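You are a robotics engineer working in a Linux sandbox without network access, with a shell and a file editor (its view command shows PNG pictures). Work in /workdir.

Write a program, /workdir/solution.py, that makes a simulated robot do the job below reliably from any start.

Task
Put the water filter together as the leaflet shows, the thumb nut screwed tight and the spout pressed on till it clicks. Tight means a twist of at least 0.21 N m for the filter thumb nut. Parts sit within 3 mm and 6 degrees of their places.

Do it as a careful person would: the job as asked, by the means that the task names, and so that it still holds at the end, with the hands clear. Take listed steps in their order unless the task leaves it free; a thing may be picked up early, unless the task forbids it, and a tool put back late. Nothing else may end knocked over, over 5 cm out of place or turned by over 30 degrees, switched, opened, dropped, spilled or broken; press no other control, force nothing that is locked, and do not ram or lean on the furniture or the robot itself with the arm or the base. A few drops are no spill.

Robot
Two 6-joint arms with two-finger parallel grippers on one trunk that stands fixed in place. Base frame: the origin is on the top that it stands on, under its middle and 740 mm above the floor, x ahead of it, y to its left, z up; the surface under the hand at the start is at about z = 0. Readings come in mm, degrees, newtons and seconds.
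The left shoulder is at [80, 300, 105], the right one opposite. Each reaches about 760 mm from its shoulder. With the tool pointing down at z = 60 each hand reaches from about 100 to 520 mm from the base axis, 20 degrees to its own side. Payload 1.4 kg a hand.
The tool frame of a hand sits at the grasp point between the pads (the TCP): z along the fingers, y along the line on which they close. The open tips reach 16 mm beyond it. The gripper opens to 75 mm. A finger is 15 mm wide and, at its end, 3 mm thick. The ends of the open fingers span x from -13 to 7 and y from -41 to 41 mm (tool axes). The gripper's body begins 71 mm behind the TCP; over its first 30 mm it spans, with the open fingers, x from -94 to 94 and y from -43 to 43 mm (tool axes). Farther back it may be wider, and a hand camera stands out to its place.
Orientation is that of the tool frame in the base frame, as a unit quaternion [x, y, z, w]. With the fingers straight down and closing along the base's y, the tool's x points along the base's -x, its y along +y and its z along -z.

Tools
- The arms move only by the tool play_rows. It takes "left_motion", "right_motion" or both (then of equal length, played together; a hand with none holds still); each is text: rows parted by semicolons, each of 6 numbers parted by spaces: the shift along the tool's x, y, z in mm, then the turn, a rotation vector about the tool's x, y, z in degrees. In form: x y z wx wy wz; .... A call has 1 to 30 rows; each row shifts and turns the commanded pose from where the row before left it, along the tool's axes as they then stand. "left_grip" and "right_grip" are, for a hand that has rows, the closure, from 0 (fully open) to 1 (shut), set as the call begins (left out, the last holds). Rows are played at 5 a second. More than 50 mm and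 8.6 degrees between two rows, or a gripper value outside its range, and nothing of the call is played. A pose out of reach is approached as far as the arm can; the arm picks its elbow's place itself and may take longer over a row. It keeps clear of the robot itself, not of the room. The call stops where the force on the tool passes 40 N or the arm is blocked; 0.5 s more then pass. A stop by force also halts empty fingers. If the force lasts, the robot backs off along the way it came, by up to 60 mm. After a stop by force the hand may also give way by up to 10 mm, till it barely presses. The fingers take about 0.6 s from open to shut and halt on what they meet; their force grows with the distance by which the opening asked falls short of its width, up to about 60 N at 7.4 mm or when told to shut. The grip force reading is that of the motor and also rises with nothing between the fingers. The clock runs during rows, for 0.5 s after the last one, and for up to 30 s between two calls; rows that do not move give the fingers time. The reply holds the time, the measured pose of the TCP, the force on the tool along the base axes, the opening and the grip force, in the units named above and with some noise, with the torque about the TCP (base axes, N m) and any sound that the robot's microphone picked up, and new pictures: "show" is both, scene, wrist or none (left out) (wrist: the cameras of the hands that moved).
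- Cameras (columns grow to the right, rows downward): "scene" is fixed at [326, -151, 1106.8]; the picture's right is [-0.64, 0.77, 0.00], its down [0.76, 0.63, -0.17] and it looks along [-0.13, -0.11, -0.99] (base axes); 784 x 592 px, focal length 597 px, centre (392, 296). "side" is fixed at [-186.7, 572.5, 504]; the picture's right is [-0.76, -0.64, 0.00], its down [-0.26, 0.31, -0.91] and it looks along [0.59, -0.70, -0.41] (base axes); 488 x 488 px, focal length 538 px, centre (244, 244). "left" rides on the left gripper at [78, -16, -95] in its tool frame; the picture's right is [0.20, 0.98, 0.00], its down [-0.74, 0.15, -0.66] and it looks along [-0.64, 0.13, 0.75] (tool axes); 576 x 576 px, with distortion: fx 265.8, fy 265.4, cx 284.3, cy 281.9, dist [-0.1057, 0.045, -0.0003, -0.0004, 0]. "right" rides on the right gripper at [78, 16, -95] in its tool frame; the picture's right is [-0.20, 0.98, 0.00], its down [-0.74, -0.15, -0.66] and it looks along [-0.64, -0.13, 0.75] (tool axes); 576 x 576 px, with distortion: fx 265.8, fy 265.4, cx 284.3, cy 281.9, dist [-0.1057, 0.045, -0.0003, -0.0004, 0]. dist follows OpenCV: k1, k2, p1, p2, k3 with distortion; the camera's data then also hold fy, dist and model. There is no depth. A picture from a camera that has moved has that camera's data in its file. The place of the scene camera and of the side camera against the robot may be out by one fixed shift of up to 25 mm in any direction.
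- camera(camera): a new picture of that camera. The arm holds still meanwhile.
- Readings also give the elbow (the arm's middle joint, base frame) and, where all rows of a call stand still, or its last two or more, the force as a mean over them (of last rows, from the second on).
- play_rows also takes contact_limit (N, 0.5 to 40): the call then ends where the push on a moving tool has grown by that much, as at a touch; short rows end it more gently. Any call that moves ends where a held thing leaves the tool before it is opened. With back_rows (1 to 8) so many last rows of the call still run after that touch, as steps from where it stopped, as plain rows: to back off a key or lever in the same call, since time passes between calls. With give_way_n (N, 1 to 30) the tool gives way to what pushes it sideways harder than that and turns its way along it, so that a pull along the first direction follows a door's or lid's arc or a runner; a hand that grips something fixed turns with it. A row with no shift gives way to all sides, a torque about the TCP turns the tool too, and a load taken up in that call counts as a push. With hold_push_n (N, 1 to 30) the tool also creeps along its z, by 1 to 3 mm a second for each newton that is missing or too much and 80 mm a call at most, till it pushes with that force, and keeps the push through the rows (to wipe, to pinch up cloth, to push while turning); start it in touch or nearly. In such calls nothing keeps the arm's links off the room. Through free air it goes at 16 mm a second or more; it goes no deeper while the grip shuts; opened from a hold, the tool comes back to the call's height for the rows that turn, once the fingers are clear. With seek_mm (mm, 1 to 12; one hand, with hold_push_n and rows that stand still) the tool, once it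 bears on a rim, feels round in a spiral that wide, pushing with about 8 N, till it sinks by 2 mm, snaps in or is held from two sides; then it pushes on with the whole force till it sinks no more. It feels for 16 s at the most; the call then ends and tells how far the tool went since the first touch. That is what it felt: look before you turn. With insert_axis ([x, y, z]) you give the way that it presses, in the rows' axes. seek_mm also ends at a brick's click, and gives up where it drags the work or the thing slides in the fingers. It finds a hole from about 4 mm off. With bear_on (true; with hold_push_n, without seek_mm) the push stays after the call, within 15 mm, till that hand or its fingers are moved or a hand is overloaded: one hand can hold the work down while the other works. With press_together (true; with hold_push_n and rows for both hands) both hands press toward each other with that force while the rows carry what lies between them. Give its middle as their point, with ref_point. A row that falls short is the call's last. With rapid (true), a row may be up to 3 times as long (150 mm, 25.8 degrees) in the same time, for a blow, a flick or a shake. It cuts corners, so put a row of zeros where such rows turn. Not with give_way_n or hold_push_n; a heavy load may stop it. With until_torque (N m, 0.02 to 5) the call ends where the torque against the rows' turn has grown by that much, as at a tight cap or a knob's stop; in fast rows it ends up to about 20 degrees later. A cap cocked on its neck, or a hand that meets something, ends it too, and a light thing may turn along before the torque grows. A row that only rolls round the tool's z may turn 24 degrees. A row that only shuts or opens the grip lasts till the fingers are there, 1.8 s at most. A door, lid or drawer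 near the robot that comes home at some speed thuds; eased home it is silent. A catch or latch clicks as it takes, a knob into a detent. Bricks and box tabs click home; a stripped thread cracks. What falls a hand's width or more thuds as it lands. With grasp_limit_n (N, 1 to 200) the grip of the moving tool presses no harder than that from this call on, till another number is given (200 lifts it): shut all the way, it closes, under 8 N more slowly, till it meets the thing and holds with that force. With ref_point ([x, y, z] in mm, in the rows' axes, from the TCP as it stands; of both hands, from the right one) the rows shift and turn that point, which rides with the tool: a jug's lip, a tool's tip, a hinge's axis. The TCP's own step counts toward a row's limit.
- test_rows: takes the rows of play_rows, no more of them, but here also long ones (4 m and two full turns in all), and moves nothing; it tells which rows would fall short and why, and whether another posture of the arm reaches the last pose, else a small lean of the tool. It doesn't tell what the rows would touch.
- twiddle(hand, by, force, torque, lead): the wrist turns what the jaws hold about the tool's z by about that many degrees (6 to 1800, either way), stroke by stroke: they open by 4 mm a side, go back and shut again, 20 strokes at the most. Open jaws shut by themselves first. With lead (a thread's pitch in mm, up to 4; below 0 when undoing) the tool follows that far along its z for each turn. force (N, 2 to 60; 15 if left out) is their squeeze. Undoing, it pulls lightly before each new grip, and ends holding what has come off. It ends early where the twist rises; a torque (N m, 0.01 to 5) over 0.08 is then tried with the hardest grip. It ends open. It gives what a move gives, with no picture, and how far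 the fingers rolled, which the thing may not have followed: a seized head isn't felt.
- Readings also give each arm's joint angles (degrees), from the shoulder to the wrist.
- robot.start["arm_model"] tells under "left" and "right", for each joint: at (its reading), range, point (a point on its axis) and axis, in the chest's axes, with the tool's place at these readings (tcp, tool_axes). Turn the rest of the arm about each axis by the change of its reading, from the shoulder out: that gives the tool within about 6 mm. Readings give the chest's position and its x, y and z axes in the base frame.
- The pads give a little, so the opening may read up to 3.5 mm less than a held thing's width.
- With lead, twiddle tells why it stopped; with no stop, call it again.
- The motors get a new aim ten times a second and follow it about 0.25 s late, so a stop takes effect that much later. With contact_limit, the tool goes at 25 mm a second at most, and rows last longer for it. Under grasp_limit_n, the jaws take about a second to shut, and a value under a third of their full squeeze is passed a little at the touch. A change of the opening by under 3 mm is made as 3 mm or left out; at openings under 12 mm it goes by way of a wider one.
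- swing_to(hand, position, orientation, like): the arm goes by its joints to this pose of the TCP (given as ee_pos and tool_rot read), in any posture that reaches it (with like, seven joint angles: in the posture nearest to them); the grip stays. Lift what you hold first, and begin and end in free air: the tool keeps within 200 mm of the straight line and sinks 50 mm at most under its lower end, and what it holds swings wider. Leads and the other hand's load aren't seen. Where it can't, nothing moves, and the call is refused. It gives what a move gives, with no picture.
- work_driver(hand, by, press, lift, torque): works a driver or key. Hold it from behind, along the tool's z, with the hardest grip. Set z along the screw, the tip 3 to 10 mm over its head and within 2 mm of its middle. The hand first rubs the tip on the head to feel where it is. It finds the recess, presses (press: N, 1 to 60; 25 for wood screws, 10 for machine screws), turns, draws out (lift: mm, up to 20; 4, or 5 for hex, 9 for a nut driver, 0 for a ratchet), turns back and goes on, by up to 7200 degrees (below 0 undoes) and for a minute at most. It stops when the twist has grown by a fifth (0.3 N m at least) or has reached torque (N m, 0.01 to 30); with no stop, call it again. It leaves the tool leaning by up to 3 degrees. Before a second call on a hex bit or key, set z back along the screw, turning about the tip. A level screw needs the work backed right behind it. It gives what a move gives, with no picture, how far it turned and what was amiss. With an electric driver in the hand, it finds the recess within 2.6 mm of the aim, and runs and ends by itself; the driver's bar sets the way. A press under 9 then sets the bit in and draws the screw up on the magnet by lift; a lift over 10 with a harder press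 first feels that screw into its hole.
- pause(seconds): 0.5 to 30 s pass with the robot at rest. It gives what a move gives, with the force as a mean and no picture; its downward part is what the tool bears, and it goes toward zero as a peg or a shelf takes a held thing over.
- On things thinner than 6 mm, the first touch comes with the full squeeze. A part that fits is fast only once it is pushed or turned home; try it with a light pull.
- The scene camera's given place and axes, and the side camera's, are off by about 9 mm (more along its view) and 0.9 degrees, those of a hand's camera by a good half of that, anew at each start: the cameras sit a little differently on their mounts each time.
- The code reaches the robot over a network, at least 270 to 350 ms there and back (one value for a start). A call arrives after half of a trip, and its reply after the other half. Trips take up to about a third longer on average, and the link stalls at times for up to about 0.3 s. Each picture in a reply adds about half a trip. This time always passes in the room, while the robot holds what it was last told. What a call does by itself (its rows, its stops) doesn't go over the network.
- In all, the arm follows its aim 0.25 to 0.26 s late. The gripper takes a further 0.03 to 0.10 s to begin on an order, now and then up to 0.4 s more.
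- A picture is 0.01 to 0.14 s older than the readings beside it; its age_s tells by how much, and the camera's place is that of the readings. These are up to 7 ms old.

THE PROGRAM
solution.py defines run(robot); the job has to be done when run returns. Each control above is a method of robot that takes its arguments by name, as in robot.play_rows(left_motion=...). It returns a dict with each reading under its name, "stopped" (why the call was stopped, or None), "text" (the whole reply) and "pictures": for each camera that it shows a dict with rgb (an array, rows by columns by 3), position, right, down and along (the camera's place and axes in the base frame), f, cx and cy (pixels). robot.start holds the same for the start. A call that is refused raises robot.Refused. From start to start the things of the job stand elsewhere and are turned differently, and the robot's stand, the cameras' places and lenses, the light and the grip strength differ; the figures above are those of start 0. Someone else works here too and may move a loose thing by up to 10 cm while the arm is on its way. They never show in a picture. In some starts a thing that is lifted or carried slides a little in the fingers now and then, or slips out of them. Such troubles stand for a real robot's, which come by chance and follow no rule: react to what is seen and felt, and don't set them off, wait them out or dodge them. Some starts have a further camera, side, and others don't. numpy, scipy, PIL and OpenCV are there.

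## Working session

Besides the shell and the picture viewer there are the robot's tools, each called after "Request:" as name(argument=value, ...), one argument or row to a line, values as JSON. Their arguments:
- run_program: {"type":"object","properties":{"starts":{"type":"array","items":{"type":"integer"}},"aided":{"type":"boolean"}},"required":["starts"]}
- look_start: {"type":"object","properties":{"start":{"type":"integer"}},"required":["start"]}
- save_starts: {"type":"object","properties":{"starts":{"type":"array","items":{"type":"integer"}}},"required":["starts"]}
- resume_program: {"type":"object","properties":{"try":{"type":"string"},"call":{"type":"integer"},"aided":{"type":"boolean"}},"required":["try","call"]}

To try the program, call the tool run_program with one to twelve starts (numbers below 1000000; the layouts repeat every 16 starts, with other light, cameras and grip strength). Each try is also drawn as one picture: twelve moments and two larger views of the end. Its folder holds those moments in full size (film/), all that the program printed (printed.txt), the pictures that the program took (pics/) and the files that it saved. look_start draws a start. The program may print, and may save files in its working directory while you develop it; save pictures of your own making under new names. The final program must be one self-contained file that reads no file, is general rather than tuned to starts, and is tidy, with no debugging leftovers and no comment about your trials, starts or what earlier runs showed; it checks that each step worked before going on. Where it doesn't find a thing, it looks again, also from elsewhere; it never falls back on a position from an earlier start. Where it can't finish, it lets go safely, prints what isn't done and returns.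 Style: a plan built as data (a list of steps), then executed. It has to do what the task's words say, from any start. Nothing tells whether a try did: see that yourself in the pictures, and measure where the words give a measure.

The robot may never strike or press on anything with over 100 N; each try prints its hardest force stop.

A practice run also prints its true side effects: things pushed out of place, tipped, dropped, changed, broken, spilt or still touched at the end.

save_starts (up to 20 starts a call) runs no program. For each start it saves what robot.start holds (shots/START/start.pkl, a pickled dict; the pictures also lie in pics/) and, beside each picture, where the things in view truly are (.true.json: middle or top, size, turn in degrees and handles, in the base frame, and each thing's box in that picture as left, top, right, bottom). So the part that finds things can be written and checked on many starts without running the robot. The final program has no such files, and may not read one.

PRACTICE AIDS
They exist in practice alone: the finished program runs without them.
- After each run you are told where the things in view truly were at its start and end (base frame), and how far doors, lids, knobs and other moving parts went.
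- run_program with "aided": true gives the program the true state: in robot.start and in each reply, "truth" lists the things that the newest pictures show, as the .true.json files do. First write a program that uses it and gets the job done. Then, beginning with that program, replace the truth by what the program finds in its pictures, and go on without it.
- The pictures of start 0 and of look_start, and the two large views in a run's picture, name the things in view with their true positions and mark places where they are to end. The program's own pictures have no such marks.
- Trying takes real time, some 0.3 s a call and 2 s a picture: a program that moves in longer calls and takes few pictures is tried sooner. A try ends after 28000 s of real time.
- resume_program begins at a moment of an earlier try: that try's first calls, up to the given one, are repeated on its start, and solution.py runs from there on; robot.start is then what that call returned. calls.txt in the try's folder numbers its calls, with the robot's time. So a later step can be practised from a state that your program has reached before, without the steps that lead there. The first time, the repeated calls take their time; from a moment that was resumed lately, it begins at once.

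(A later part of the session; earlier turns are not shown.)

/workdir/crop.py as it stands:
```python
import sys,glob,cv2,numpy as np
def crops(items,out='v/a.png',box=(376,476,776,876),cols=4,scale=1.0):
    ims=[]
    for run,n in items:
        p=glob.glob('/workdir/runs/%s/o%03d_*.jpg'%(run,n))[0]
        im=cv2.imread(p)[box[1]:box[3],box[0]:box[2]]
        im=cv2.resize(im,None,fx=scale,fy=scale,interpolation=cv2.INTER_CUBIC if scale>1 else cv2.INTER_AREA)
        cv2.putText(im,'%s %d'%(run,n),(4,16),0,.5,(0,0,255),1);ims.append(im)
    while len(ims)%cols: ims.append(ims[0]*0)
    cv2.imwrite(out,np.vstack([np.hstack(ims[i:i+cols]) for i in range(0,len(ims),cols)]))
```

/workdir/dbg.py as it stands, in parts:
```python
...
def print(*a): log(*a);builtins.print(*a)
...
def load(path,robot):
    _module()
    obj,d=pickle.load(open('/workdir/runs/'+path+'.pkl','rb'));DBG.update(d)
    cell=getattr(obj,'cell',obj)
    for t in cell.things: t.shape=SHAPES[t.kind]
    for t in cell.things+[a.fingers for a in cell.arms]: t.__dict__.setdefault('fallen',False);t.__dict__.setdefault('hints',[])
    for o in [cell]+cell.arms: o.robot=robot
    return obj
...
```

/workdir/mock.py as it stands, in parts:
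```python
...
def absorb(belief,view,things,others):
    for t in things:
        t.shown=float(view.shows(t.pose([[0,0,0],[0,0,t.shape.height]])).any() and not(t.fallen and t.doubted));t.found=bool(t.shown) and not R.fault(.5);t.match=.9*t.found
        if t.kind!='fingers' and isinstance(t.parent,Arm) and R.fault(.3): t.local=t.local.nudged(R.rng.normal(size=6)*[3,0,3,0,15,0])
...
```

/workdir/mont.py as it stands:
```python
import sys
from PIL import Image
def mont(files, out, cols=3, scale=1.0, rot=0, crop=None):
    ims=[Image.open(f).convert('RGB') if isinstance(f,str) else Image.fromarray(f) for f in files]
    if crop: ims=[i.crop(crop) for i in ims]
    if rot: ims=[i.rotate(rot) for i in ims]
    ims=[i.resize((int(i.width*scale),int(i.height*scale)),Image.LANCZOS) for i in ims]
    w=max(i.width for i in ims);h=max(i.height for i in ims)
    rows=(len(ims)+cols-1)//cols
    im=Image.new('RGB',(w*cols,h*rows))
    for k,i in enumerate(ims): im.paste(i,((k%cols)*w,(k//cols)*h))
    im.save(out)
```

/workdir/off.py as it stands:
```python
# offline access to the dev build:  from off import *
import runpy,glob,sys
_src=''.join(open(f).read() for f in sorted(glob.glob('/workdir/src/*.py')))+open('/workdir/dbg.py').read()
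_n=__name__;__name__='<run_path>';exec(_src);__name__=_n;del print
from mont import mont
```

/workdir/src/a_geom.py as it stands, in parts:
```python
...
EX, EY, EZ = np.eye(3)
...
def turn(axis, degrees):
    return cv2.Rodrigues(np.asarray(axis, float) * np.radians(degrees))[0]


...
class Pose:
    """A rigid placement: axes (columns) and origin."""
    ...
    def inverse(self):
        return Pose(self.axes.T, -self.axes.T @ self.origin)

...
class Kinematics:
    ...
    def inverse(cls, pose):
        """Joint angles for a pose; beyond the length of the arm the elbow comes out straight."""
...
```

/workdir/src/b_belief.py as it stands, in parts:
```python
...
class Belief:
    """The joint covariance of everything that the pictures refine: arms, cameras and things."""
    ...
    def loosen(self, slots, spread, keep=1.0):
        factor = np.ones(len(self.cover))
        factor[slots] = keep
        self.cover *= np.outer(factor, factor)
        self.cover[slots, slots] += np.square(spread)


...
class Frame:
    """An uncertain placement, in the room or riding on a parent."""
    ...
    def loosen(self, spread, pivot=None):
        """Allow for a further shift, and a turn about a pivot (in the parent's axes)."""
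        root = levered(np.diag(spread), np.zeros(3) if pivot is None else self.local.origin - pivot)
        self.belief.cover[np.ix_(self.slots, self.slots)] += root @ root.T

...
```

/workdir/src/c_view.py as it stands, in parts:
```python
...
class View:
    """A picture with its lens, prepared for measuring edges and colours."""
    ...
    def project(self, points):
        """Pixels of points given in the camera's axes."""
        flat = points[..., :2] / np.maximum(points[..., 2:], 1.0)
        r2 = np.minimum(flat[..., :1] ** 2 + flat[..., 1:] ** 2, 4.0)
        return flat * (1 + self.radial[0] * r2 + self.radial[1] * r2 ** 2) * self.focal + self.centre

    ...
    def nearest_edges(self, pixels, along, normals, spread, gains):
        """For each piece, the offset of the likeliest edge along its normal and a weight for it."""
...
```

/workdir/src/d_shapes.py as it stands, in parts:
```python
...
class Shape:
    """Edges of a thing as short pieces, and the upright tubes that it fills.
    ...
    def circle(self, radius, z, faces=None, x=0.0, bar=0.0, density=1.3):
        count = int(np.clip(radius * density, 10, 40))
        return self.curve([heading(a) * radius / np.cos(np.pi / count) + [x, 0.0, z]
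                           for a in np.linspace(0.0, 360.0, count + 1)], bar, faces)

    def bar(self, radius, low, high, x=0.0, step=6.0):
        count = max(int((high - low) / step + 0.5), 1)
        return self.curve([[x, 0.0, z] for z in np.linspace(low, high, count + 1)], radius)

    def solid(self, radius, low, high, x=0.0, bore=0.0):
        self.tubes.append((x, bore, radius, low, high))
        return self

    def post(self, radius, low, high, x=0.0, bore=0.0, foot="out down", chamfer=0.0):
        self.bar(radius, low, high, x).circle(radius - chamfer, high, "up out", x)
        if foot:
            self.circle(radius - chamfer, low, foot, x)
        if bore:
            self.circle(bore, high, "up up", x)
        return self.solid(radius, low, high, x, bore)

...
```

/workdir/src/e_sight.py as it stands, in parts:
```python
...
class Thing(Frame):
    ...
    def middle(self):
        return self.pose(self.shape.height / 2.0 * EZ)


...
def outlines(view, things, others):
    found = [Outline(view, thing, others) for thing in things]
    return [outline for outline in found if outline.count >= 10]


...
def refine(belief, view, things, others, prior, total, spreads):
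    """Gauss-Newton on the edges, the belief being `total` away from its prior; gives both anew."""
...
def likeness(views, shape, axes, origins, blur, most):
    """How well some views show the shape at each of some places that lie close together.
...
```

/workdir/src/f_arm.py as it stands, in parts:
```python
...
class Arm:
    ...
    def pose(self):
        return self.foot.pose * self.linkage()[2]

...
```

View /workdir/v/b.png

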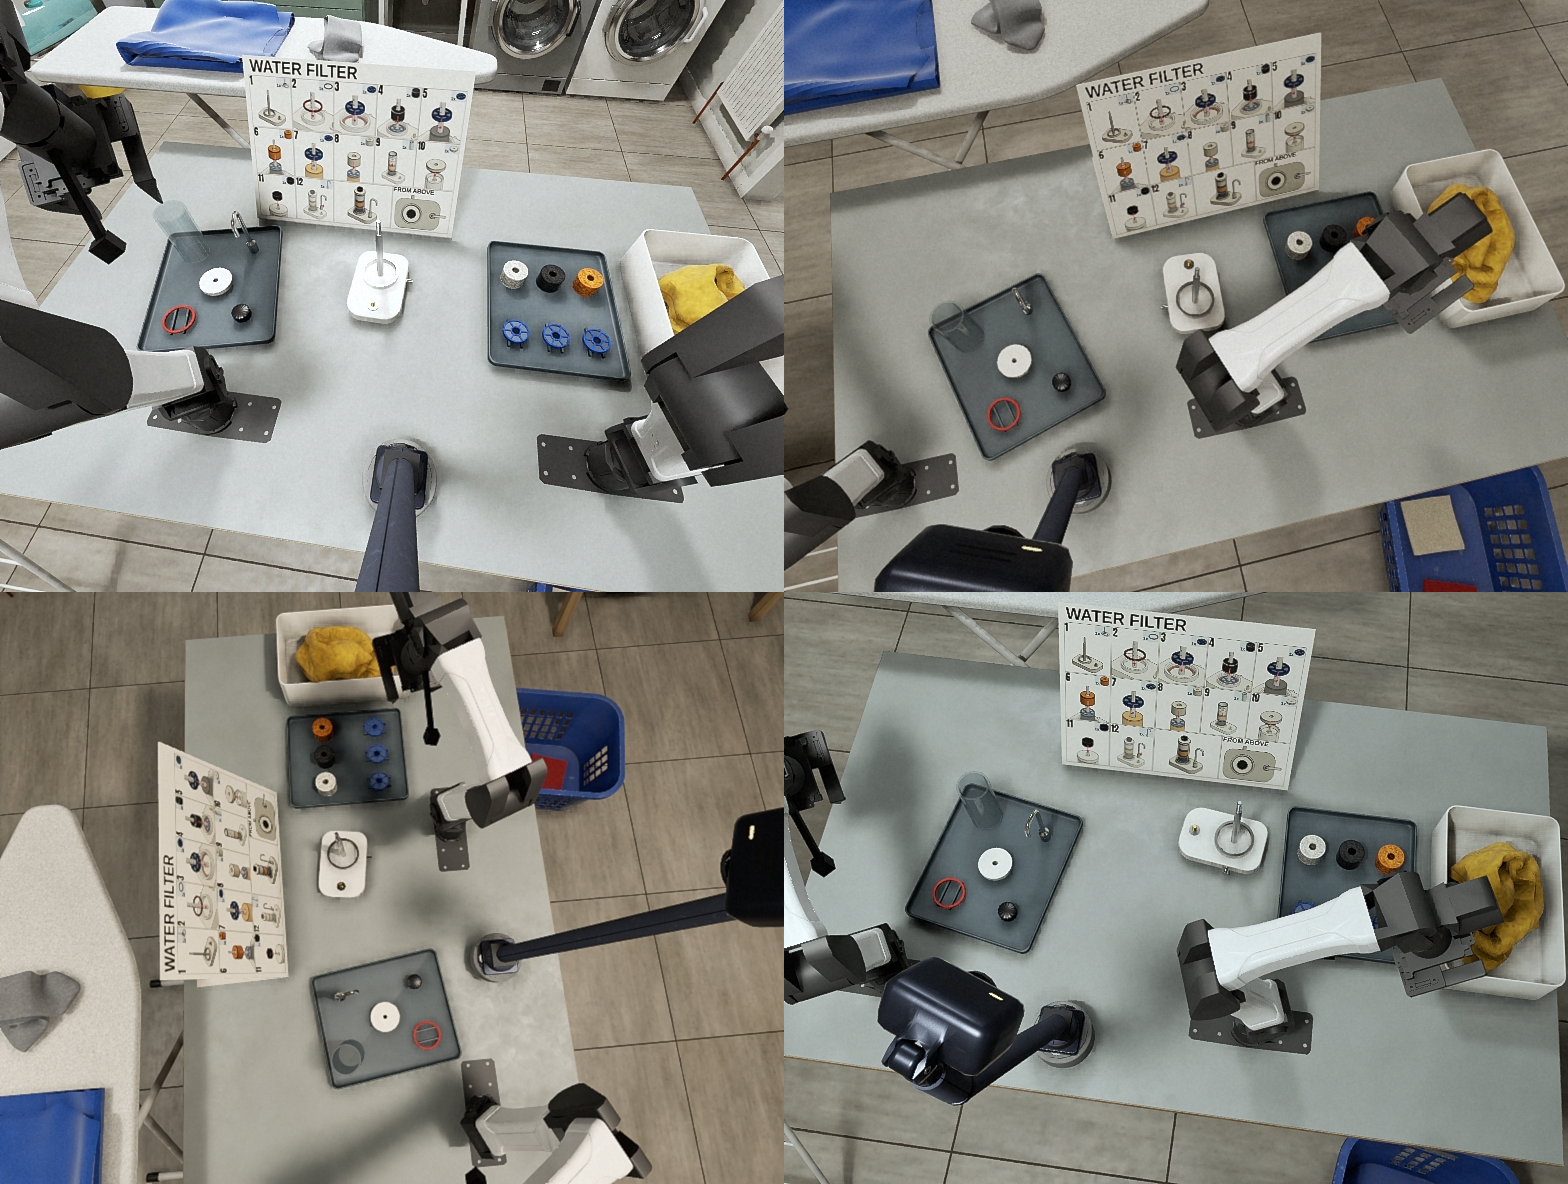

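```bash
cd /workdir && export OMP_NUM_THREADS=1 && cat > t33.py <<'EOF'
from off import *
ims=[]
for n in (74,75,76,77,78,79,80,81,82,83,84,85,86,87,88):
    pic,ax,o,op,things,truth=pickle.load(open('runs/031_start42/v%03d.pkl'%n,'rb'))
    b=Belief();v=View(pic,Frame(b,Pose(ax,o),np.zeros(6)))
    P=[Pose(a,p) for k,a,p,_ in things if k=='nut'][0]
    c=v.project(v.eye.inverse()(P(10*EZ)));d=np.linalg.norm(P(10*EZ)-o);h=28*266/d*1.1
    M=np.array([[h/150,0,c[0]-h],[0,h/150,c[1]-h]]);im=cv2.warpAffine((255*(v.rgb/255)**.6).astype(np.uint8),M,(300,300),flags=cv2.WARP_INVERSE_MAP|cv2.INTER_CUBIC)
    ang=np.degrees(np.arccos(P.axes[:,2]@(o-P(10*EZ))/d))
    cv2.putText(im,'%d d%.0f a%.0f'%(n,d,ang),(4,16),0,.5,(255,0,0),1);ims.append(im)
cv2.imwrite('v/a.png',np.vstack([np.hstack(ims[i:i+5]) for i in (0,5,10)])[...,::-1])
EOF
python3 t33.py; tail -5 runs/031_start42/log.txt
```

```text
   to 157.3 c381 [ -0.2  -0.  161.8] sd [0.7 0.3 0.5] tilt [-1.2  0.7] F [3.2 1.3 2.1]
   look 126 c382 l jump [-0.1 -0.2  0.5 -0.1  0.  -0. ] tr9 li9 mi8 re8 di8 nu7 sl6
set the thumb nut on the rod: the nut has missed its pin
STOPPED 10 Trouble('it went wrong 6 times')
saved fail at call 383
```

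View /workdir/v/a.png

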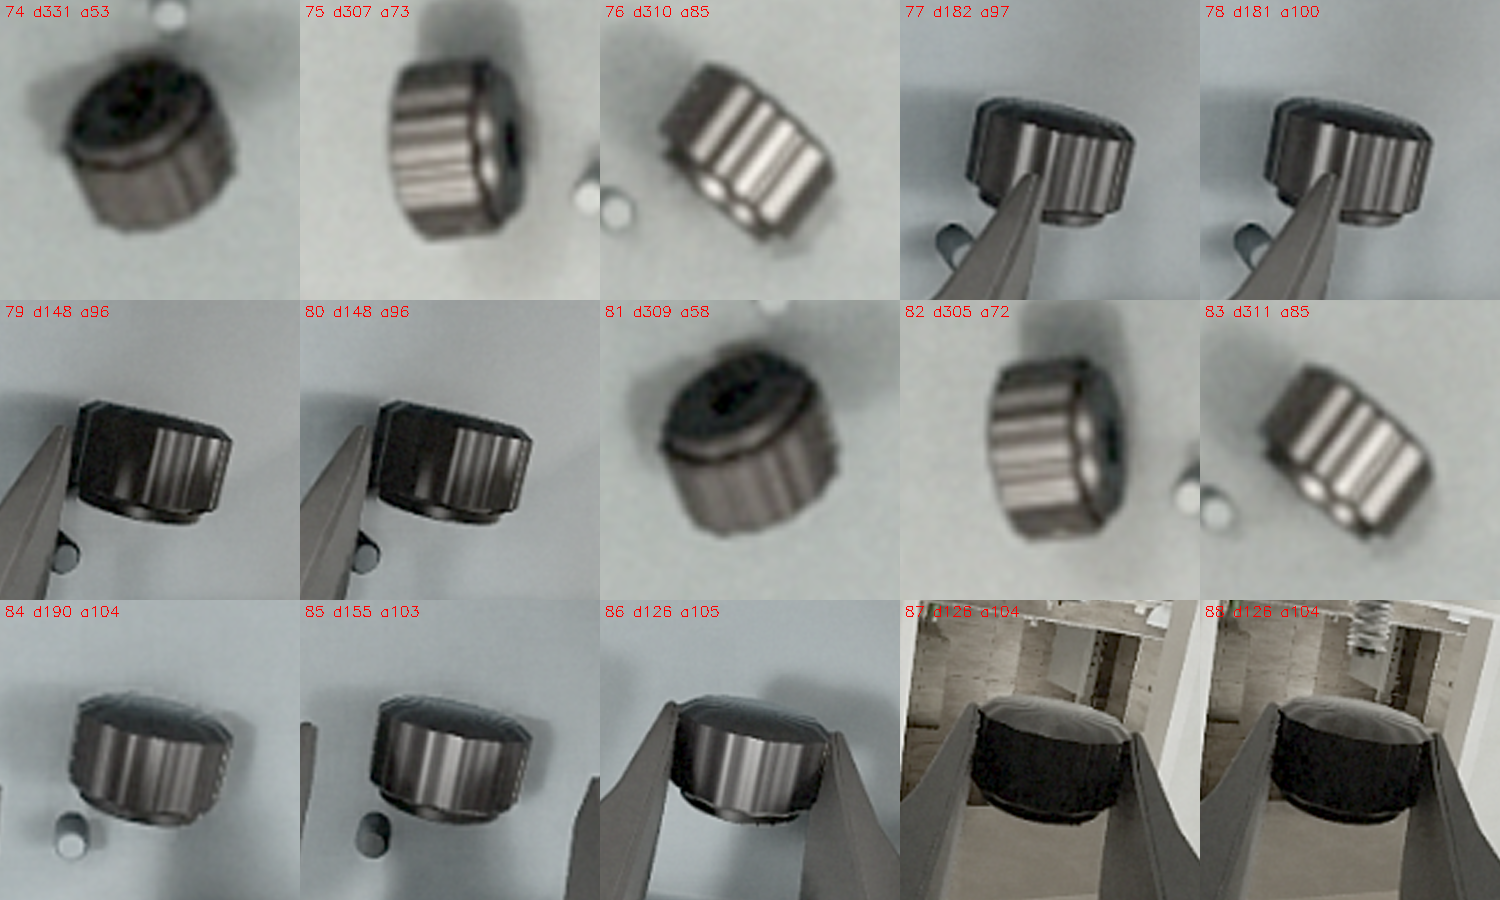

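```bash
cd /workdir && export OMP_NUM_THREADS=1 && cat > t34.py <<'EOF'
from off import *
def nut(rc=13.3,zc=0.3):
    return Shape(20.,16.).post(15.85,3.65,17.9,chamfer=.5).circle(rc,zc,"out down",density=3).bar(rc+.2,zc,3.4)
S=nut();C=Shape(20.,16.).circle(13.3,0.3,"out out",density=3).solid(15.85,3.65,17.9)
FL=Pose(turn(EX,180),21.55*EZ)
ims=[]
for n in (74,75,76,77,78,79,80,81,82,83,84,85,86,87,88):
    pic,ax,o,op,things,truth=pickle.load(open('runs/031_start42/v%03d.pkl'%n,'rb'))
    out=[]
    for fl in (Pose(),FL):
        b=Belief();v=View(pic,Frame(b,Pose(ax,o),np.zeros(6)));v.open=op.astype(np.float32)
        P=[Pose(a,p) for k,a,p,_ in things if k=='nut'][0]*fl
        t=Thing(b,'nut',P,np.zeros(6),shape=S);t.loosen([1.5,1.5,1.5,4,4,4],t.middle())
        if n>85: v.in_front=t
        absorb(b,v,[t],[t]);m=t.match
        c=Thing(b,'nut',t.pose,np.zeros(6),shape=C);refine(b,v,[c],[c],b.cover*0,np.zeros(len(b.cover)),(.8,))
        out.append('%.2f collar %.2f lk %.2f'%(m,c.match,likeness([v],S,t.pose.axes,t.pose.origin[None],0,90)[0]))
        c=v.project(v.eye.inverse()(P(10.8*EZ)));d=np.linalg.norm(P(10*EZ)-o);h=28*266/d*.85
        M=np.array([[h/150,0,c[0]-h],[0,h/150,c[1]-h]]);im=cv2.warpAffine((255*(v.rgb/255)**.6).astype(np.uint8),M,(300,300),flags=cv2.WARP_INVERSE_MAP|cv2.INTER_CUBIC)
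        for l in outlines(v,[t],[t]):
            oo,w=v.nearest_edges(l.pixels,l.along,l.normals,.8,S.gains)
            for p,g in zip((l.pixels-c+h)*150/h,(w>.3)&(abs(oo)<1)): cv2.circle(im,p.astype(int),2,(0,255,0) if g else (255,0,255),-1)
        ims.append(im)
    print(n,'wrong',out[0],'| right',out[1])
cv2.imwrite('v/a.png',np.vstack([np.hstack(ims[i:i+6]) for i in range(0,30,6)])[...,::-1])
EOF
python3 t34.py
```

```text
74 wrong 0.92 collar 1.00 lk 0.89 | right 0.72 collar 0.61 lk 0.77
75 wrong 0.74 collar 0.94 lk 0.63 | right 0.71 collar 0.49 lk 0.52
76 wrong 0.76 collar 1.00 lk 0.53 | right 0.69 collar 0.81 lk 0.41
77 wrong 0.73 collar 0.88 lk 0.74 | right 0.91 collar 0.00 lk 0.64
78 wrong 0.58 collar 0.50 lk 0.72 | right 0.91 collar 0.00 lk 0.64
79 wrong 0.67 collar 0.93 lk 0.53 | right 0.77 collar 0.94 lk 0.65
80 wrong 0.67 collar 0.93 lk 0.53 | right 0.79 collar 1.00 lk 0.57
81 wrong 0.79 collar 0.65 lk 0.87 | right 0.68 collar 0.54 lk 0.69
82 wrong 0.80 collar 1.00 lk 0.63 | right 0.76 collar 0.61 lk 0.53
83 wrong 0.74 collar 1.00 lk 0.47 | right 0.81 collar 0.88 lk 0.40
84 wrong 0.46 collar 0.21 lk 0.59 | right 0.83 collar 1.00 lk 0.70
85 wrong 0.61 collar 0.31 lk 0.72 | right 0.89 collar 1.00 lk 0.75
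86 wrong 0.53 collar 0.36 lk 0.39 | right 0.89 collar 1.00 lk 0.61
87 wrong 0.64 collar 0.36 lk 0.66 | right 0.92 collar 0.87 lk 0.46
88 wrong 0.60 collar 0.29 lk 0.67 | right 0.91 collar 0.87 lk 0.49
```

View /workdir/v/a.png

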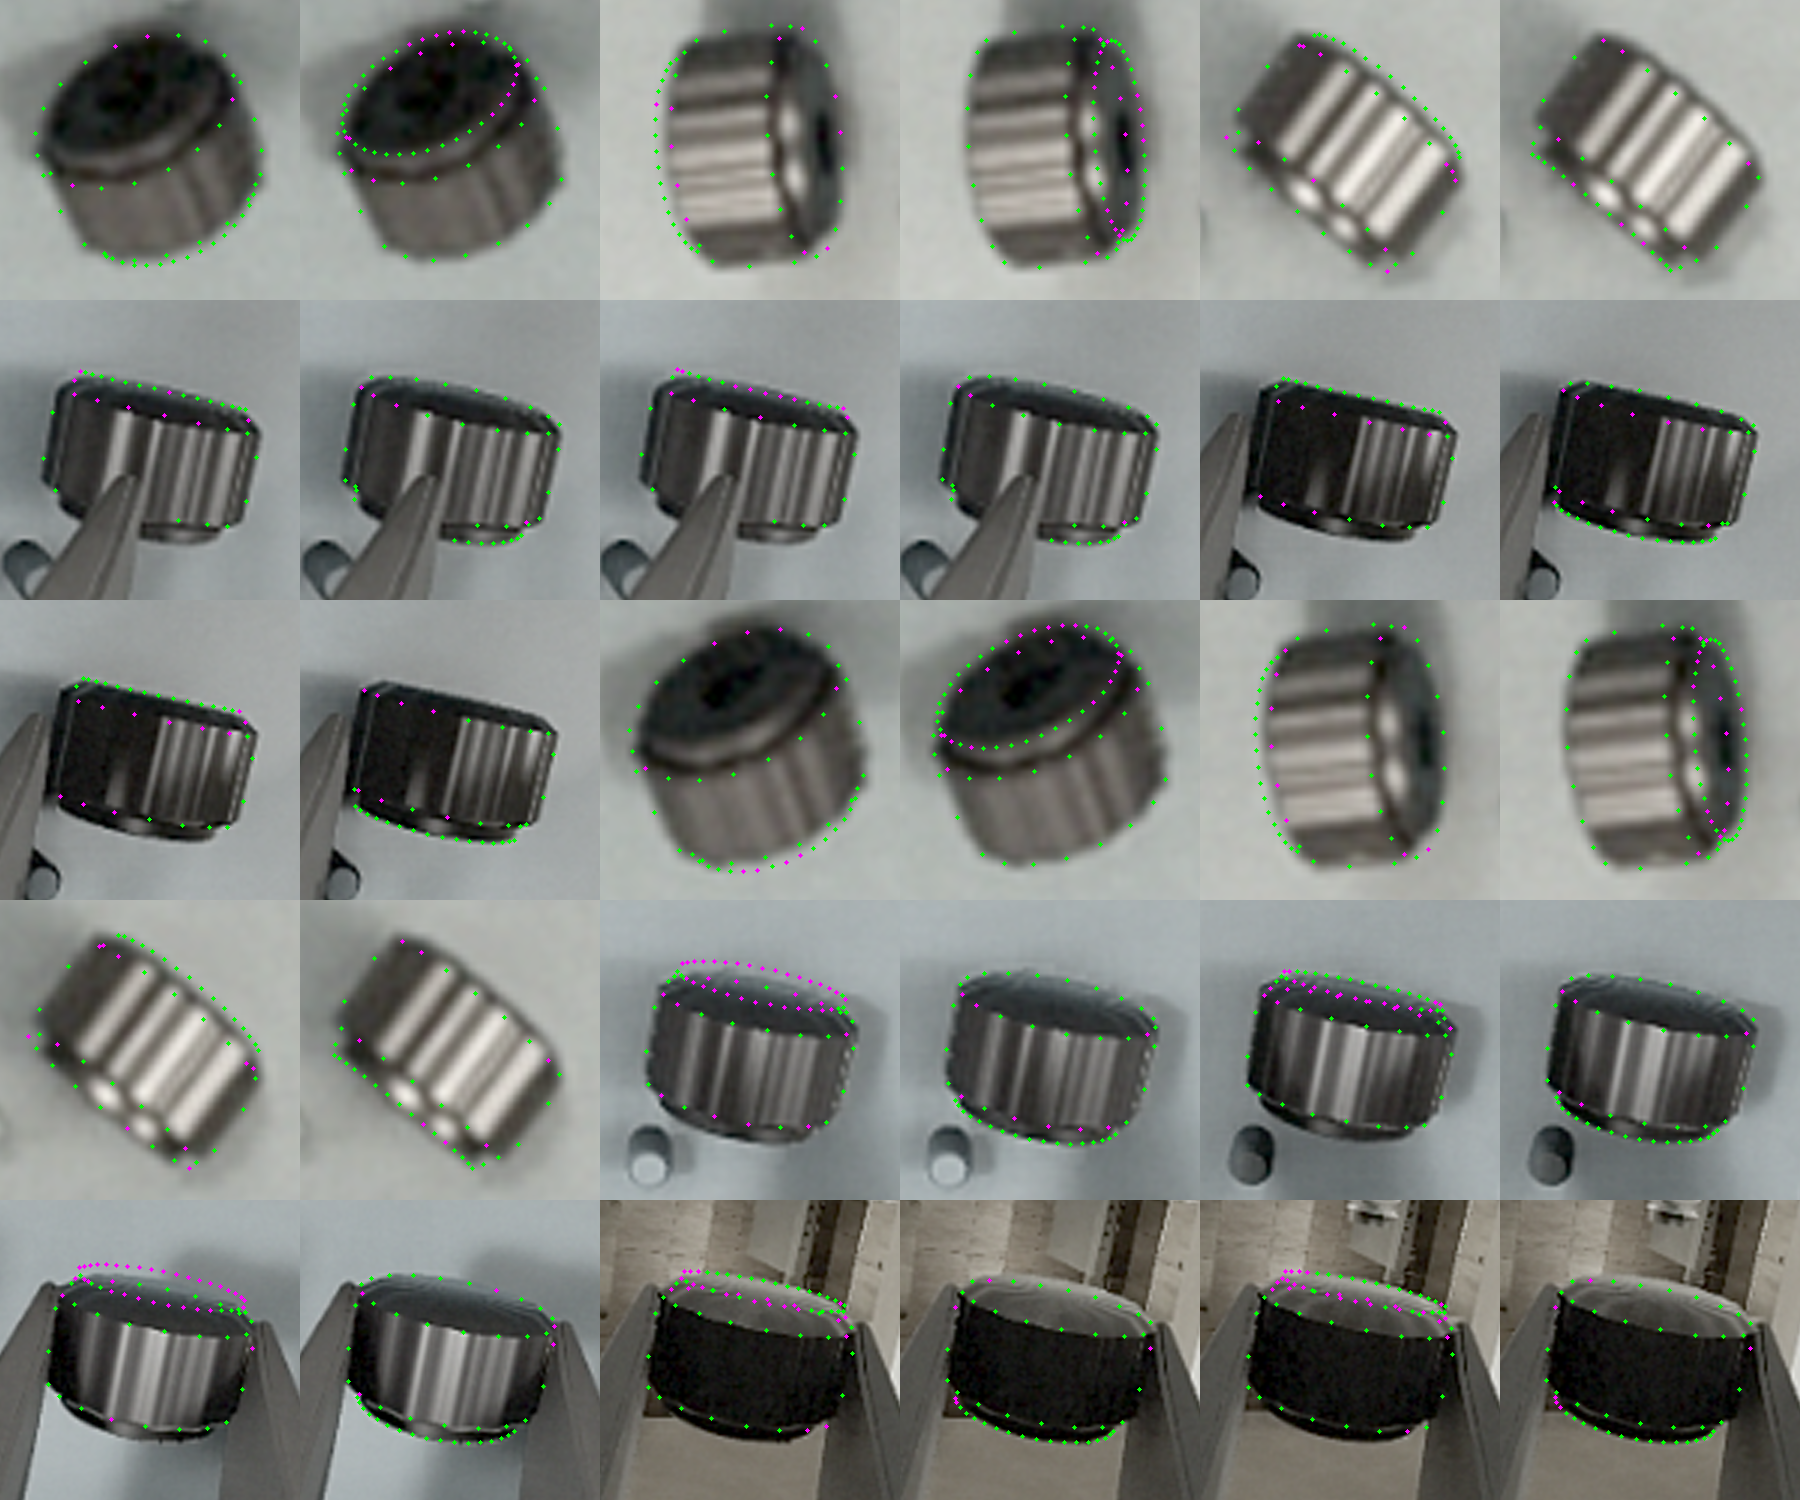

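```bash
cd /workdir && sed -n '/== step 9/,/== step 10/p' runs/031_start35/log.txt | cut -c1-170; sed -n '/== step 5/,/== step 6/p' runs/031_start32/log.txt | cut -c1-170 | head -16; sed -n '/== step 1 /,/== step 2/p' runs/031_start40/log.txt | cut -c1-170 | head -24; cat t18.py t19.py
```

```text
== step 9 fit the lid call 206 t 569 cpu 41
   choose lid [  0.9   7.2   7.    6.  -16.6 -16.6 -16.6 -16.6]
   look 63 c208 l jump [ 0.1 -0.1  0.3  0.  -0.  -0.1] tr10 li10
   look 64 c210 l jump [-0.1 -0.3 -0.4 -0.   0.1 -0. ] tr10 li10 nu7
   at [16.9 -8.4 13.2 -2.9 -5.1 -1.6]
   gap 0.0
fit the lid: the fingers did not get the lid
   spotted lid 0.95 [299.8 383.8   6. ] -0
   look 65 c219 l jump [ 0.1 -0.  -0.2  0.   0.  -0.1] tr10 nu8 sp7
   choose lid [  1.    7.5   7.    6.  -16.6 -16.6 -16.6 -16.6]
   look 66 c221 l jump [-0.1  0.2  0.2  0.1  0.  -0.1] tr10 li10 sp7
   look 67 c223 l jump [-0.4 -0.2 -0.3 -0.   0.1 -0. ] tr10 li10
   at [ 0.1  0.5  0.6  0.7 -1.2  0.1]
   gap 57.8
   look 68 c227 l jump [ 0.  -0.2  0.  -0.  -0.  -0. ] tr10 li9 sp6
   in hand [-1.8 -0.1 -0.3  0.3  0.7 -0. ] [-0.4 -0.1]
   look 69 c229 l jump [-0.1 -0.  -0.  -0.   0.   0. ] ba8 di9 DI5 DI6 li8 ri8 re8 ca6 mi9 sl7
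   to 172.0 c230 [ -1.   -0.2 169.9] sd [0.7 0.3 0.5] tilt [ 1.2 -0.2] F [3.6 0.6 2.2]
   look 70 c231 l jump [-0.3 -0.1 -0.1 -0.   0.1 -0. ] ba8 di8 di7 DI6 li8 ri8 re8 ca6 mi7 sl7
   to settled c232 [ -1.2  -0.5 169.8] sd [0.6 0.3 0.4] tilt [ 1.3 -0.2] F [ 2.4 -1.1  0.6]
   to 155.0 c233 [  0.1  -0.7 157.6] sd [0.7 0.3 0.5] tilt [ 1.6 -0.2] F [ 2.9 -0.4  2.7]
   look 71 c234 l jump [ 0.2  0.2  0.2 -0.  -0.   0. ] tr10 ba9 di8 di7 DI6 li8 ri7 re9 ca6 mi6 sl7
   to 137.0 c235 [  0.5  -0.1 136.7] sd [0.7 0.2 0.5] tilt [ 1.3 -0.1] F [2.4 0.1 1.8]
   look 72 c238 l jump [-0.3 -0.2 -0.1 -0.   0.1 -0. ] ba9 di8 DI5 DI6 li10 ri7 re8 CA5 sl8
   seat True 0.96 [ -0.2   0.2 136.2]
saved p9 at call 238
== step 10 set the thumb nut on the rod call 238 t 648 cpu 45
== step 5 fit the resin cartridge call 109 t 308 cpu 30
   choose resin cartridge [-16.4 -16.4 -16.4 -16.4   5.8   7.5   7.    6.5]
   look 35 c111 r jump [ 0.1 -0.3  0.2 -0.1 -0.   0. ] tr9 re9 di8
   look 36 c113 r jump [-0.7 -0.6  0.  -0.1  0.1 -0. ] tr9 re9
   at [ 0.1  0.3  2.1 -0.5 -0.9 -1.1]
   gap 42.2
  ! 118 play_rows ['stopped in row 5 (right hand): the held thing left the tool; the commanded pose is now the measured one']
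fit the resin cartridge: the right arm was stopped (stopped in row 5 (right hand): the held thing left the tool; the commanded pose is now the measured one)
   spotted resin cartridge 0.90 [ 387.9 -610.3    6. ] -0
   look 37 c123 r jump [ 0.3  0.2 -0.1  0.1 -0.1 -0. ] tr9 mi10 di10
   choose resin cartridge [-16.4 -16.4 -16.4 -16.4   5.7   7.5   7.    6.5]
   look 38 c125 r jump [ 0.2 -0.   0.2 -0.  -0.  -0. ] tr8 re9
   look 39 c127 r jump [-0.2  0.1 -0.3  0.   0.1  0. ] tr10 re9
   at [-0.3  0.5  0.6 -1.3 -0.8  0.4]
   gap 43.0
   look 40 c131 r jump [-0.  0.  0.  0. -0. -0.] re7
== step 1 fit the seal ring call 27 t 104 cpu 13
   choose ring [-16.5 -16.5   6.1   5.4   5.2   4.6   8.    7.5   7.    6.5   6.    5.5]
   look 7 c30 r jump [-1.2 -0.2  4.8  0.7  0.   0.2] tr9 ri8 li10 nu9
   look 8 c32 r jump [ 0.1  0.3 -0.4 -0.   0.1  0. ] tr8 ri9 li10 nu9
   at [ 0.7  1.  -0.3 -0.6  0.6 -0.5]
   gap 4.8
   look 9 c36 r jump [-1.1  0.1 -0.1 -0.   0.   0.1] tr8 ri10 li9 nu9
   in hand [-0.7  0.3 -1.4  1.8 -0.1 -0.8] [-0.2 -0.9]
  ! 37 play_rows ['stopped in row 6 (right hand): the held thing left the tool; the commanded pose is now the measured one', 'thud']
fit the seal ring: the right arm was stopped (stopped in row 6 (right hand): the held thing left the tool; the commanded pose is now the measured one)
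   spotted ring 0.81 [252.7 142.8   6.5] -0
   look 10 c42 r jump [-0.5 -1.8 -0.7 -0.4 -0.2 -0. ] tr10 li10 nu7 sl7 sp8
   look 11 c44 r jump [-0.1 -0.   0.5  0.  -0.   0. ] tr10 ri8 li10 nu9
   look 12 c48 r jump [ 0.1 -0.2 -0.1 -0.1 -0.1  0. ] tr10 ri9 li9 nu6 sl9 sp8
   choose ring [-16.6 -16.6   0.2   5.1 -16.6 -16.6 -16.6 -16.6   8.    7.5   7.    6.5   6.    5.5   0.7   0.6]
   look 13 c51 r jump [ 0.1  0.1  0.   0.  -0.  -0. ] tr8 ri5 li9 nu9
   look 14 c53 r jump [-0.2  0.   0.  -0.   0.   0. ] ri7 li9 nu9
   at [ 0.5 -0.5 -1.   0.3 -0.5  1.6]
   gap 4.8
   look 15 c57 r jump [-0.3 -0.1 -0.4 -0.   0.1  0. ] tr7 ri10 li10 nu9
   in hand [-0.6  0.7 -0.8 -0.1  1.3  0.9] [3.9 7.9]
   look 16 c59 r jump [ 0.2  0.1  0.6  0.1 -0.1  0. ] ba8 ri10 nu9
   to 172.0 c60 [ -0.1   0.4 172.3] sd [0.8 0.4 0.8] tilt [ 1.7 -1.4] F [-1.6  0.2 -1. ]
   look 17 c61 r jump [ 0.1 -0.1  0.3  0.  -0.1 -0.1] ba8 ri10 nu9
import re,sys,glob,numpy as np
np.set_printoptions(suppress=True,precision=1,linewidth=200)
# first entry of each part: estimated offset at the end of the entering move, and tries
for run in sorted(glob.glob('runs/%s_start*'%sys.argv[1])):
    step=0;out={}
    for l in open(run+'/log.txt'):
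        if l.startswith('== step'): step=int(l.split()[2])
        m=re.match(r'\s+to (155\.0|157\.3|30\.0) c\d+ \[(.*?)\]',l)
        if m: out.setdefault(step,[]).append(np.array(m.group(2).split(),float))
    print(run[5:],' '.join('%d:%d(%.1f,%.1f)'%(k,len(v),v[0][0],v[0][1]) for k,v in out.items() if k<13))
from off import *
import re
KINDS={1:'ring',2:'disc',3:'carbon cartridge',4:'disc',5:'resin cartridge',6:'disc',7:'mineral cartridge',8:'sleeve',9:'lid',10:'nut',13:'spout'}
for run in sorted(glob.glob('runs/%s_start*'%sys.argv[1])):
    step=0;held=False;last=None;pend=None;out=[]
    L=open(run+'/log.txt').read().split('\n')
    for i,l in enumerate(L):
        if l.startswith('== step'): step=int(l.split()[2]);held=False;last=None
        if l.strip().startswith('gap'): held=True;last=None
        m=re.match(r'\s+look (\d+) ',l)
        if m and held and step in KINDS and not any(x.strip().startswith('seat') for x in L[i+1:i+2]):
            n=int(m.group(1));pic,ax,o,op,things,truth=pickle.load(open(run+'/v%03d.pkl'%n,'rb'));k=KINDS[step]
            eye=Pose(ax,o);tip=eye([0,20,125.])
            c=[t for t in truth if KIND.get(t['name'],t['name'])==k]
            if not c: continue
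            t=min(c,key=lambda t:np.linalg.norm(np.array(t['centre'])-tip))
            a,p=min([(a,p) for kk,a,p,_ in things if kk==k],key=lambda ap:np.linalg.norm(ap[1]-t['centre']))
            mid=p+a[:,2]*SHAPES[k].height/2+a[:,0]*17.7*(k=='spout')
            tb=truth_pose([x for x in truth if x['name']=='filter base'][0]);base=[Pose(a_,p_) for kk,a_,p_,_ in things if kk=='base'][0]
            near=np.linalg.norm((mid-base.origin)[:2])<100
            err=(mid-base.origin)-(np.array(t['centre'])-tb.origin)
            if near and np.linalg.norm(err)>2.6 and k!='nut' or t.get('tilt',0)>5: out.append('%d:%s n%d err%s tilt%s'%(step,k[:3],n,turn(EZ,bearing(mid-o)).T@err,t.get('tilt')))
    print(run[5:],'; '.join(out))
```

```bash
cd /workdir && export OMP_NUM_THREADS=1 && cat t21.py; python3 t21.py 031_start35 207 226; python3 - <<'EOF'
import pickle,numpy as np
np.set_printoptions(suppress=True,precision=1)
for n in (63,64,65,66):
    pic,ax,o,op,things,truth=pickle.load(open('/workdir/runs/031_start35/v%03d.pkl'%n,'rb'))
    print(n,[(k,p) for k,a,p,_ in things if k in('lid','tray')])
EOF
python3 t18.py 031
```

```text
import pickle,sys,numpy as np
np.set_printoptions(suppress=True,precision=1,linewidth=200)
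run,lo,hi=sys.argv[1],int(sys.argv[2]),int(sys.argv[3])
f=open('runs/%s/joints.pkl'%run,'rb')
while 1:
    try: n,c,ok,cmd,q,F,T=pickle.load(f)
    except EOFError: break
    if lo<=c<=hi: print(n[0],c,ok,cmd,q,cmd-q)
l 207 True [ 19.2 -14.3 128.6  46.5  -1.6 -12.7] [ 19.2 -15.4 128.   47.4  -1.2 -12.1] [ 0.1  1.1  0.6 -0.9 -0.5 -0.6]
l 208 True [ 19.2 -14.3 128.6  46.5  -1.6 -12.7] [ 19.2 -15.4 128.   47.4  -1.2 -12.1] [ 0.1  1.1  0.6 -0.9 -0.5 -0.6]
l 209 True [ 18.9 -11.8 135.6  37.3  -1.9 -10.8] [ 19.3 -13.2 135.   37.9  -2.2 -11.7] [-0.4  1.3  0.7 -0.6  0.3  0.9]
l 210 True [ 18.9 -11.9 135.6  37.3  -1.9 -10.8] [ 19.3 -13.1 134.9  37.8  -2.2 -11.7] [-0.4  1.2  0.7 -0.5  0.3  0.8]
l 211 True [ 19.1 -10.1 138.7  32.9  -2.  -14.5] [ 19.2 -12.9 136.9  32.   -5.7 -13.2] [-0.1  2.7  1.8  0.9  3.7 -1.3]
l 212 True [ 18.9  -9.  136.5  36.   -1.3 -13.2] [ 19.1 -11.8 135.7  33.2  -6.2 -13.1] [-0.2  2.8  0.7  2.8  4.9 -0.2]
l 213 True [ 18.9 -11.6 139.2  33.3  -0.9 -10.5] [ 19.1 -12.9 137.1  32.1  -6.3 -11.3] [-0.2  1.3  2.1  1.2  5.4  0.8]
l 214 True [ 18.9 -11.6 139.2  33.3  -0.9 -10.5] [ 18.7 -13.1 137.6  32.   -4.  -10.4] [ 0.2  1.5  1.6  1.3  3.2 -0.1]
l 215 True [ 18.9 -11.6 139.2  33.3  -0.9 -10.5] [ 18.7 -13.2 137.7  31.7  -3.7 -10.5] [0.2 1.6 1.5 1.6 2.8 0. ]
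l 216 True [ 17.7 -11.4  92.1  76.2  -3.   -9.4] [ 18.3 -12.4  93.9  74.8  -3.7 -10.4] [-0.6  1.  -1.7  1.4  0.7  1. ]
l 217 True [ 17.7 -11.4  92.1  76.2  -3.   -9.4] [ 18.4 -12.1  93.5  75.2  -3.8 -10.4] [-0.7  0.7 -1.4  0.9  0.8  1. ]
l 218 True [ 13.8  -9.7 100.5  80.4   4.1  -7.1] [ 14.6 -10.9 100.3  78.9   3.   -8.1] [-0.7  1.3  0.2  1.4  1.1  1. ]
l 219 True [ 13.8  -9.7 100.5  80.3   4.1  -7.1] [ 14.6 -10.9 100.3  78.9   3.   -8.1] [-0.7  1.3  0.2  1.4  1.1  0.9]
l 220 True [ 19.4 -16.5 128.6  46.6   2.4  -0.2] [ 19.1 -15.7 128.4  47.1   3.1  -1.3] [ 0.2 -0.7  0.2 -0.5 -0.6  1.2]
l 221 True [ 19.4 -16.5 128.6  46.6   2.4  -0.2] [ 19.1 -15.7 128.4  47.1   3.1  -1.3] [ 0.2 -0.7  0.2 -0.5 -0.6  1.2]
l 222 True [ 19.4 -12.2 135.7  37.4   2.4  -0.1] [ 19.2 -13.  135.   38.3   3.   -0.9] [ 0.2  0.8  0.7 -0.9 -0.6  0.9]
l 223 True [ 19.4 -12.2 135.7  37.4   2.4  -0.1] [ 19.2 -13.  135.   38.3   3.   -0.9] [ 0.2  0.8  0.7 -0.9 -0.6  0.9]
l 224 True [ 19.  -12.9 140.1  31.3   3.2  -0.9] [ 19.2 -13.  139.5  32.1   3.1  -1. ] [-0.2  0.1  0.6 -0.8  0.1  0.1]
l 225 True [ 19.  -12.9 140.1  31.3   3.2  -0.9] [ 19.2 -12.9 139.8  31.9   3.   -1.1] [-0.3  0.   0.3 -0.7  0.2  0.2]
l 226 True [ 18.2 -17.3 129.9  45.1   3.3  -1. ] [ 18.7 -16.9 131.6  44.1   3.2  -0.9] [-0.5 -0.5 -1.8  1.   0.1 -0.1]
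63 [('tray', array([ 335.1, -244.4,   -0.1])), ('tray', array([303.1, 378.7,  -0.3])), ('lid', array([302.7, 378.8,   6. ]))]
64 [('tray', array([ 335. , -244.5,   -0.1])), ('tray', array([303.3, 378.5,  -0.3])), ('lid', array([302.9, 378.6,   5.9]))]
65 [('tray', array([ 335. , -244.5,   -0.2])), ('tray', array([303.3, 378.5,  -0.3])), ('lid', array([299.8, 383.8,   6. ]))]
66 [('tray', array([ 335.1, -244.4,   -0.1])), ('tray', array([303.5, 378.4,  -0.2])), ('lid', array([299.9, 383.8,   6. ]))]
031_start32 1:1(0.4,0.5) 2:1(0.6,-0.2) 3:1(-0.5,-0.2) 4:1(-0.6,-0.1) 5:1(-0.4,-0.4) 6:1(0.5,-0.3) 7:1(0.5,0.2) 8:1(-0.7,-0.5) 9:1(0.5,-0.1) 10:1(-0.9,-0.3)
031_start33 1:1(-0.1,-0.2) 2:1(-0.1,-0.0) 3:1(-0.3,-0.2) 4:1(0.0,-0.2) 5:1(1.2,-0.2) 6:1(0.3,-0.2) 7:1(0.4,-0.4) 8:1(-0.6,-0.7) 9:1(0.6,-0.3) 10:1(-0.6,-0.3)
031_start35 1:1(-1.1,-0.1) 2:1(-0.3,-0.1) 3:1(-0.1,-0.4) 4:1(-0.8,-0.3) 5:1(-0.8,-0.1) 6:1(-1.1,-0.1) 7:1(-1.5,-0.2) 8:1(-1.0,0.1) 9:1(0.1,-0.7) 10:1(-0.7,0.1)
031_start36 1:1(-0.5,0.4) 2:1(-1.3,-0.3) 3:1(-0.3,0.1) 4:1(-0.3,0.7) 5:1(0.5,-0.1) 6:1(1.0,-0.2) 7:1(-0.5,0.2) 8:1(0.4,0.5) 9:1(1.3,-0.1) 10:1(-0.9,0.3)
031_start37 1:1(0.6,-0.1) 2:1(-0.5,-0.0) 3:1(0.1,-0.1) 4:1(0.2,0.1) 5:1(0.1,-0.1) 6:1(-1.4,0.4) 7:1(-1.0,0.1) 8:1(-2.4,0.1) 9:1(0.6,0.3) 10:1(-0.6,0.0)
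031_start38 
031_start39 1:1(-0.9,0.2) 2:1(0.4,0.2) 3:1(0.2,-0.7) 4:1(-0.0,-0.3) 5:1(0.1,-0.7) 6:1(-1.1,-0.6) 7:1(0.1,-0.0) 8:1(-3.0,-0.7) 9:1(0.6,-0.1) 10:1(-0.4,-0.2)
031_start40 1:1(0.1,0.5) 2:1(0.3,-0.1) 3:1(-0.2,0.3) 4:1(0.3,0.1) 5:1(-0.5,0.1) 6:1(-0.4,0.1) 7:1(0.1,-0.4) 8:1(-0.9,0.3) 9:1(0.4,0.1) 10:1(-1.0,0.1)
031_start41 1:1(-0.2,-0.1) 2:1(0.0,-0.4) 3:1(-0.0,-0.3) 4:1(-0.8,-0.3) 5:1(-0.2,-0.0) 6:1(-1.1,-0.2) 7:1(-0.6,0.1) 8:1(0.1,-0.4) 9:1(0.7,-0.1) 10:1(-0.4,-0.2)
031_start42 1:1(-1.0,-0.4) 2:1(-0.6,0.5) 3:1(-0.6,-0.3) 4:1(1.3,-0.4) 5:1(0.6,0.1) 6:1(-0.5,0.6) 7:1(-1.3,-0.2) 8:1(0.5,0.5) 9:3(-2.4,0.4) 10:32(2.6,-0.4)
031_start43 1:1(-0.1,0.1) 2:1(-0.5,0.3) 3:1(-1.3,-0.0) 4:1(0.4,-0.4) 5:1(-1.0,-0.2) 6:1(-0.3,-0.4) 7:1(-2.0,-0.0) 8:1(-1.9,0.1) 9:1(0.3,-0.3) 10:1(-0.9,0.0)
```

```bash
cd /workdir && python3 -c "
from crop import *
crops([('031_start35',n) for n in (63,64,66,67)],box=(226,426,926,1026),cols=2)"; sed -n '205,216p' runs/031_start35/calls.txt; sed -n '/== step 9/,/== step 10/p' runs/031_start42/log.txt | cut -c1-170
```

```text
205 568.1 s play_rows
206 569.2 s play_rows
207 575.1 s play_rows
208 576.1 s play_rows
209 578.9 s play_rows
210 579.9 s play_rows
211 582.8 s play_rows
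212 585.2 s play_rows
213 587.9 s play_rows
214 592.2 s play_rows
215 594.3 s play_rows
216 598.5 s play_rows
== step 9 fit the lid call 184 t 500 cpu 40
   choose lid [-16.3 -16.3 -16.3   5.5   8.    7.5   7.    6.5]
   look 63 c186 r jump [ 0.1 -0.2 -1.  -0.1  0.1 -0. ] tr10 li10 sp8
   look 64 c188 r jump [ 0.9  0.3  1.1  0.2 -0.2 -0.1] tr10 li10 sp8
   at [-0.4 -1.1 -0.5 -0.3  0.6 -1.6]
   gap 57.8
   look 65 c194 r jump [ 0.1  0.1  0.1  0.  -0.   0.1] tr10 li9 sp8
   in hand [-1.1 -0.3  0.9  0.1 -0.9 -1.6] [-0.5 -0.5]
   look 66 c196 r jump [ 0.   0.   0.1  0.  -0.  -0. ] ba8 tr8 tr7 li8 mi8 re5 ri6 di7 DI3 DI4 nu9 CA4 sl6 sp8
   to 172.0 c197 [ -0.4   0.6 170.7] sd [0.6 0.3 0.5] tilt [0.6 0.3] F [ 1.7 -0.2  2.8]
   look 67 c198 r jump [-0.1  0.   0.2  0.  -0.  -0. ] ba8 tr8 tr8 li8 mi8 re5 RI5 di7 DI5 DI5 nu9 CA5 sl5 sp8
   to 155.0 c199 [ -2.4   0.4 163. ] sd [0.6 0.3 0.5] tilt [-1.1  0.3] F [2.  1.4 8.2]
   to 169.0210386302881 c200 [ -1.6   0.4 168.5] sd [0.6 0.3 0.5] tilt [-0.2  0.3] F [-2.6  0.1 -4.3]
   look 68 c201 r jump [-0.2  0.1 -0.  -0.   0.1  0.1] ba8 tr8 tr9 li8 mi8 RE5 ri6 di8 DI5 DI4 nu9 CA5 sl5 sp8
   to 155.0 c202 [ -2.5   0.4 162.3] sd [0.5 0.3 0.4] tilt [-1.   0.4] F [-0.   0.6  8.3]
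   to 168.29930734481104 c203 [ -1.2   0.3 167.1] sd [0.6 0.3 0.5] tilt [0.2 0.4] F [-2.1  0.6 -3.9]
   look 69 c204 r jump [ 0.2  0.2  0.9  0.1 -0.1 -0.1] ba8 tr8 tr10 li8 mi7 RE5 ri6 di7 DI5 DI4 nu9 CA5 sl5 sp8
   to 155.0 c205 [  1.6  -0.2 156. ] sd [0.6 0.2 0.4] tilt [-1.1  0.6] F [0.9 0.6 1. ]
   look 70 c206 r jump [ 0.1  0.1 -0.   0.  -0.  -0. ] ba8 tr9 tr10 li8 mi8 re6 ri5 di8 DI4 DI5 nu8 CA5 sl5 sp8
   to 137.0 c207 [  0.4   0.4 138.3] sd [0.6 0.3 0.4] tilt [-0.5  0.3] F [-0.  -0.2  2.1]
   look 71 c210 r jump [-0.1  0.   0.1  0.  -0.  -0. ] ba8 tr8 tr7 li9 re6 RI5 di8 DI1 DI4 nu9 CA4 sl8 sp8
   seat True 0.92 [ -0.3   0.4 135.8]
saved p9 at call 210
== step 10 set the thumb nut on the rod call 210 t 559 cpu 45
```

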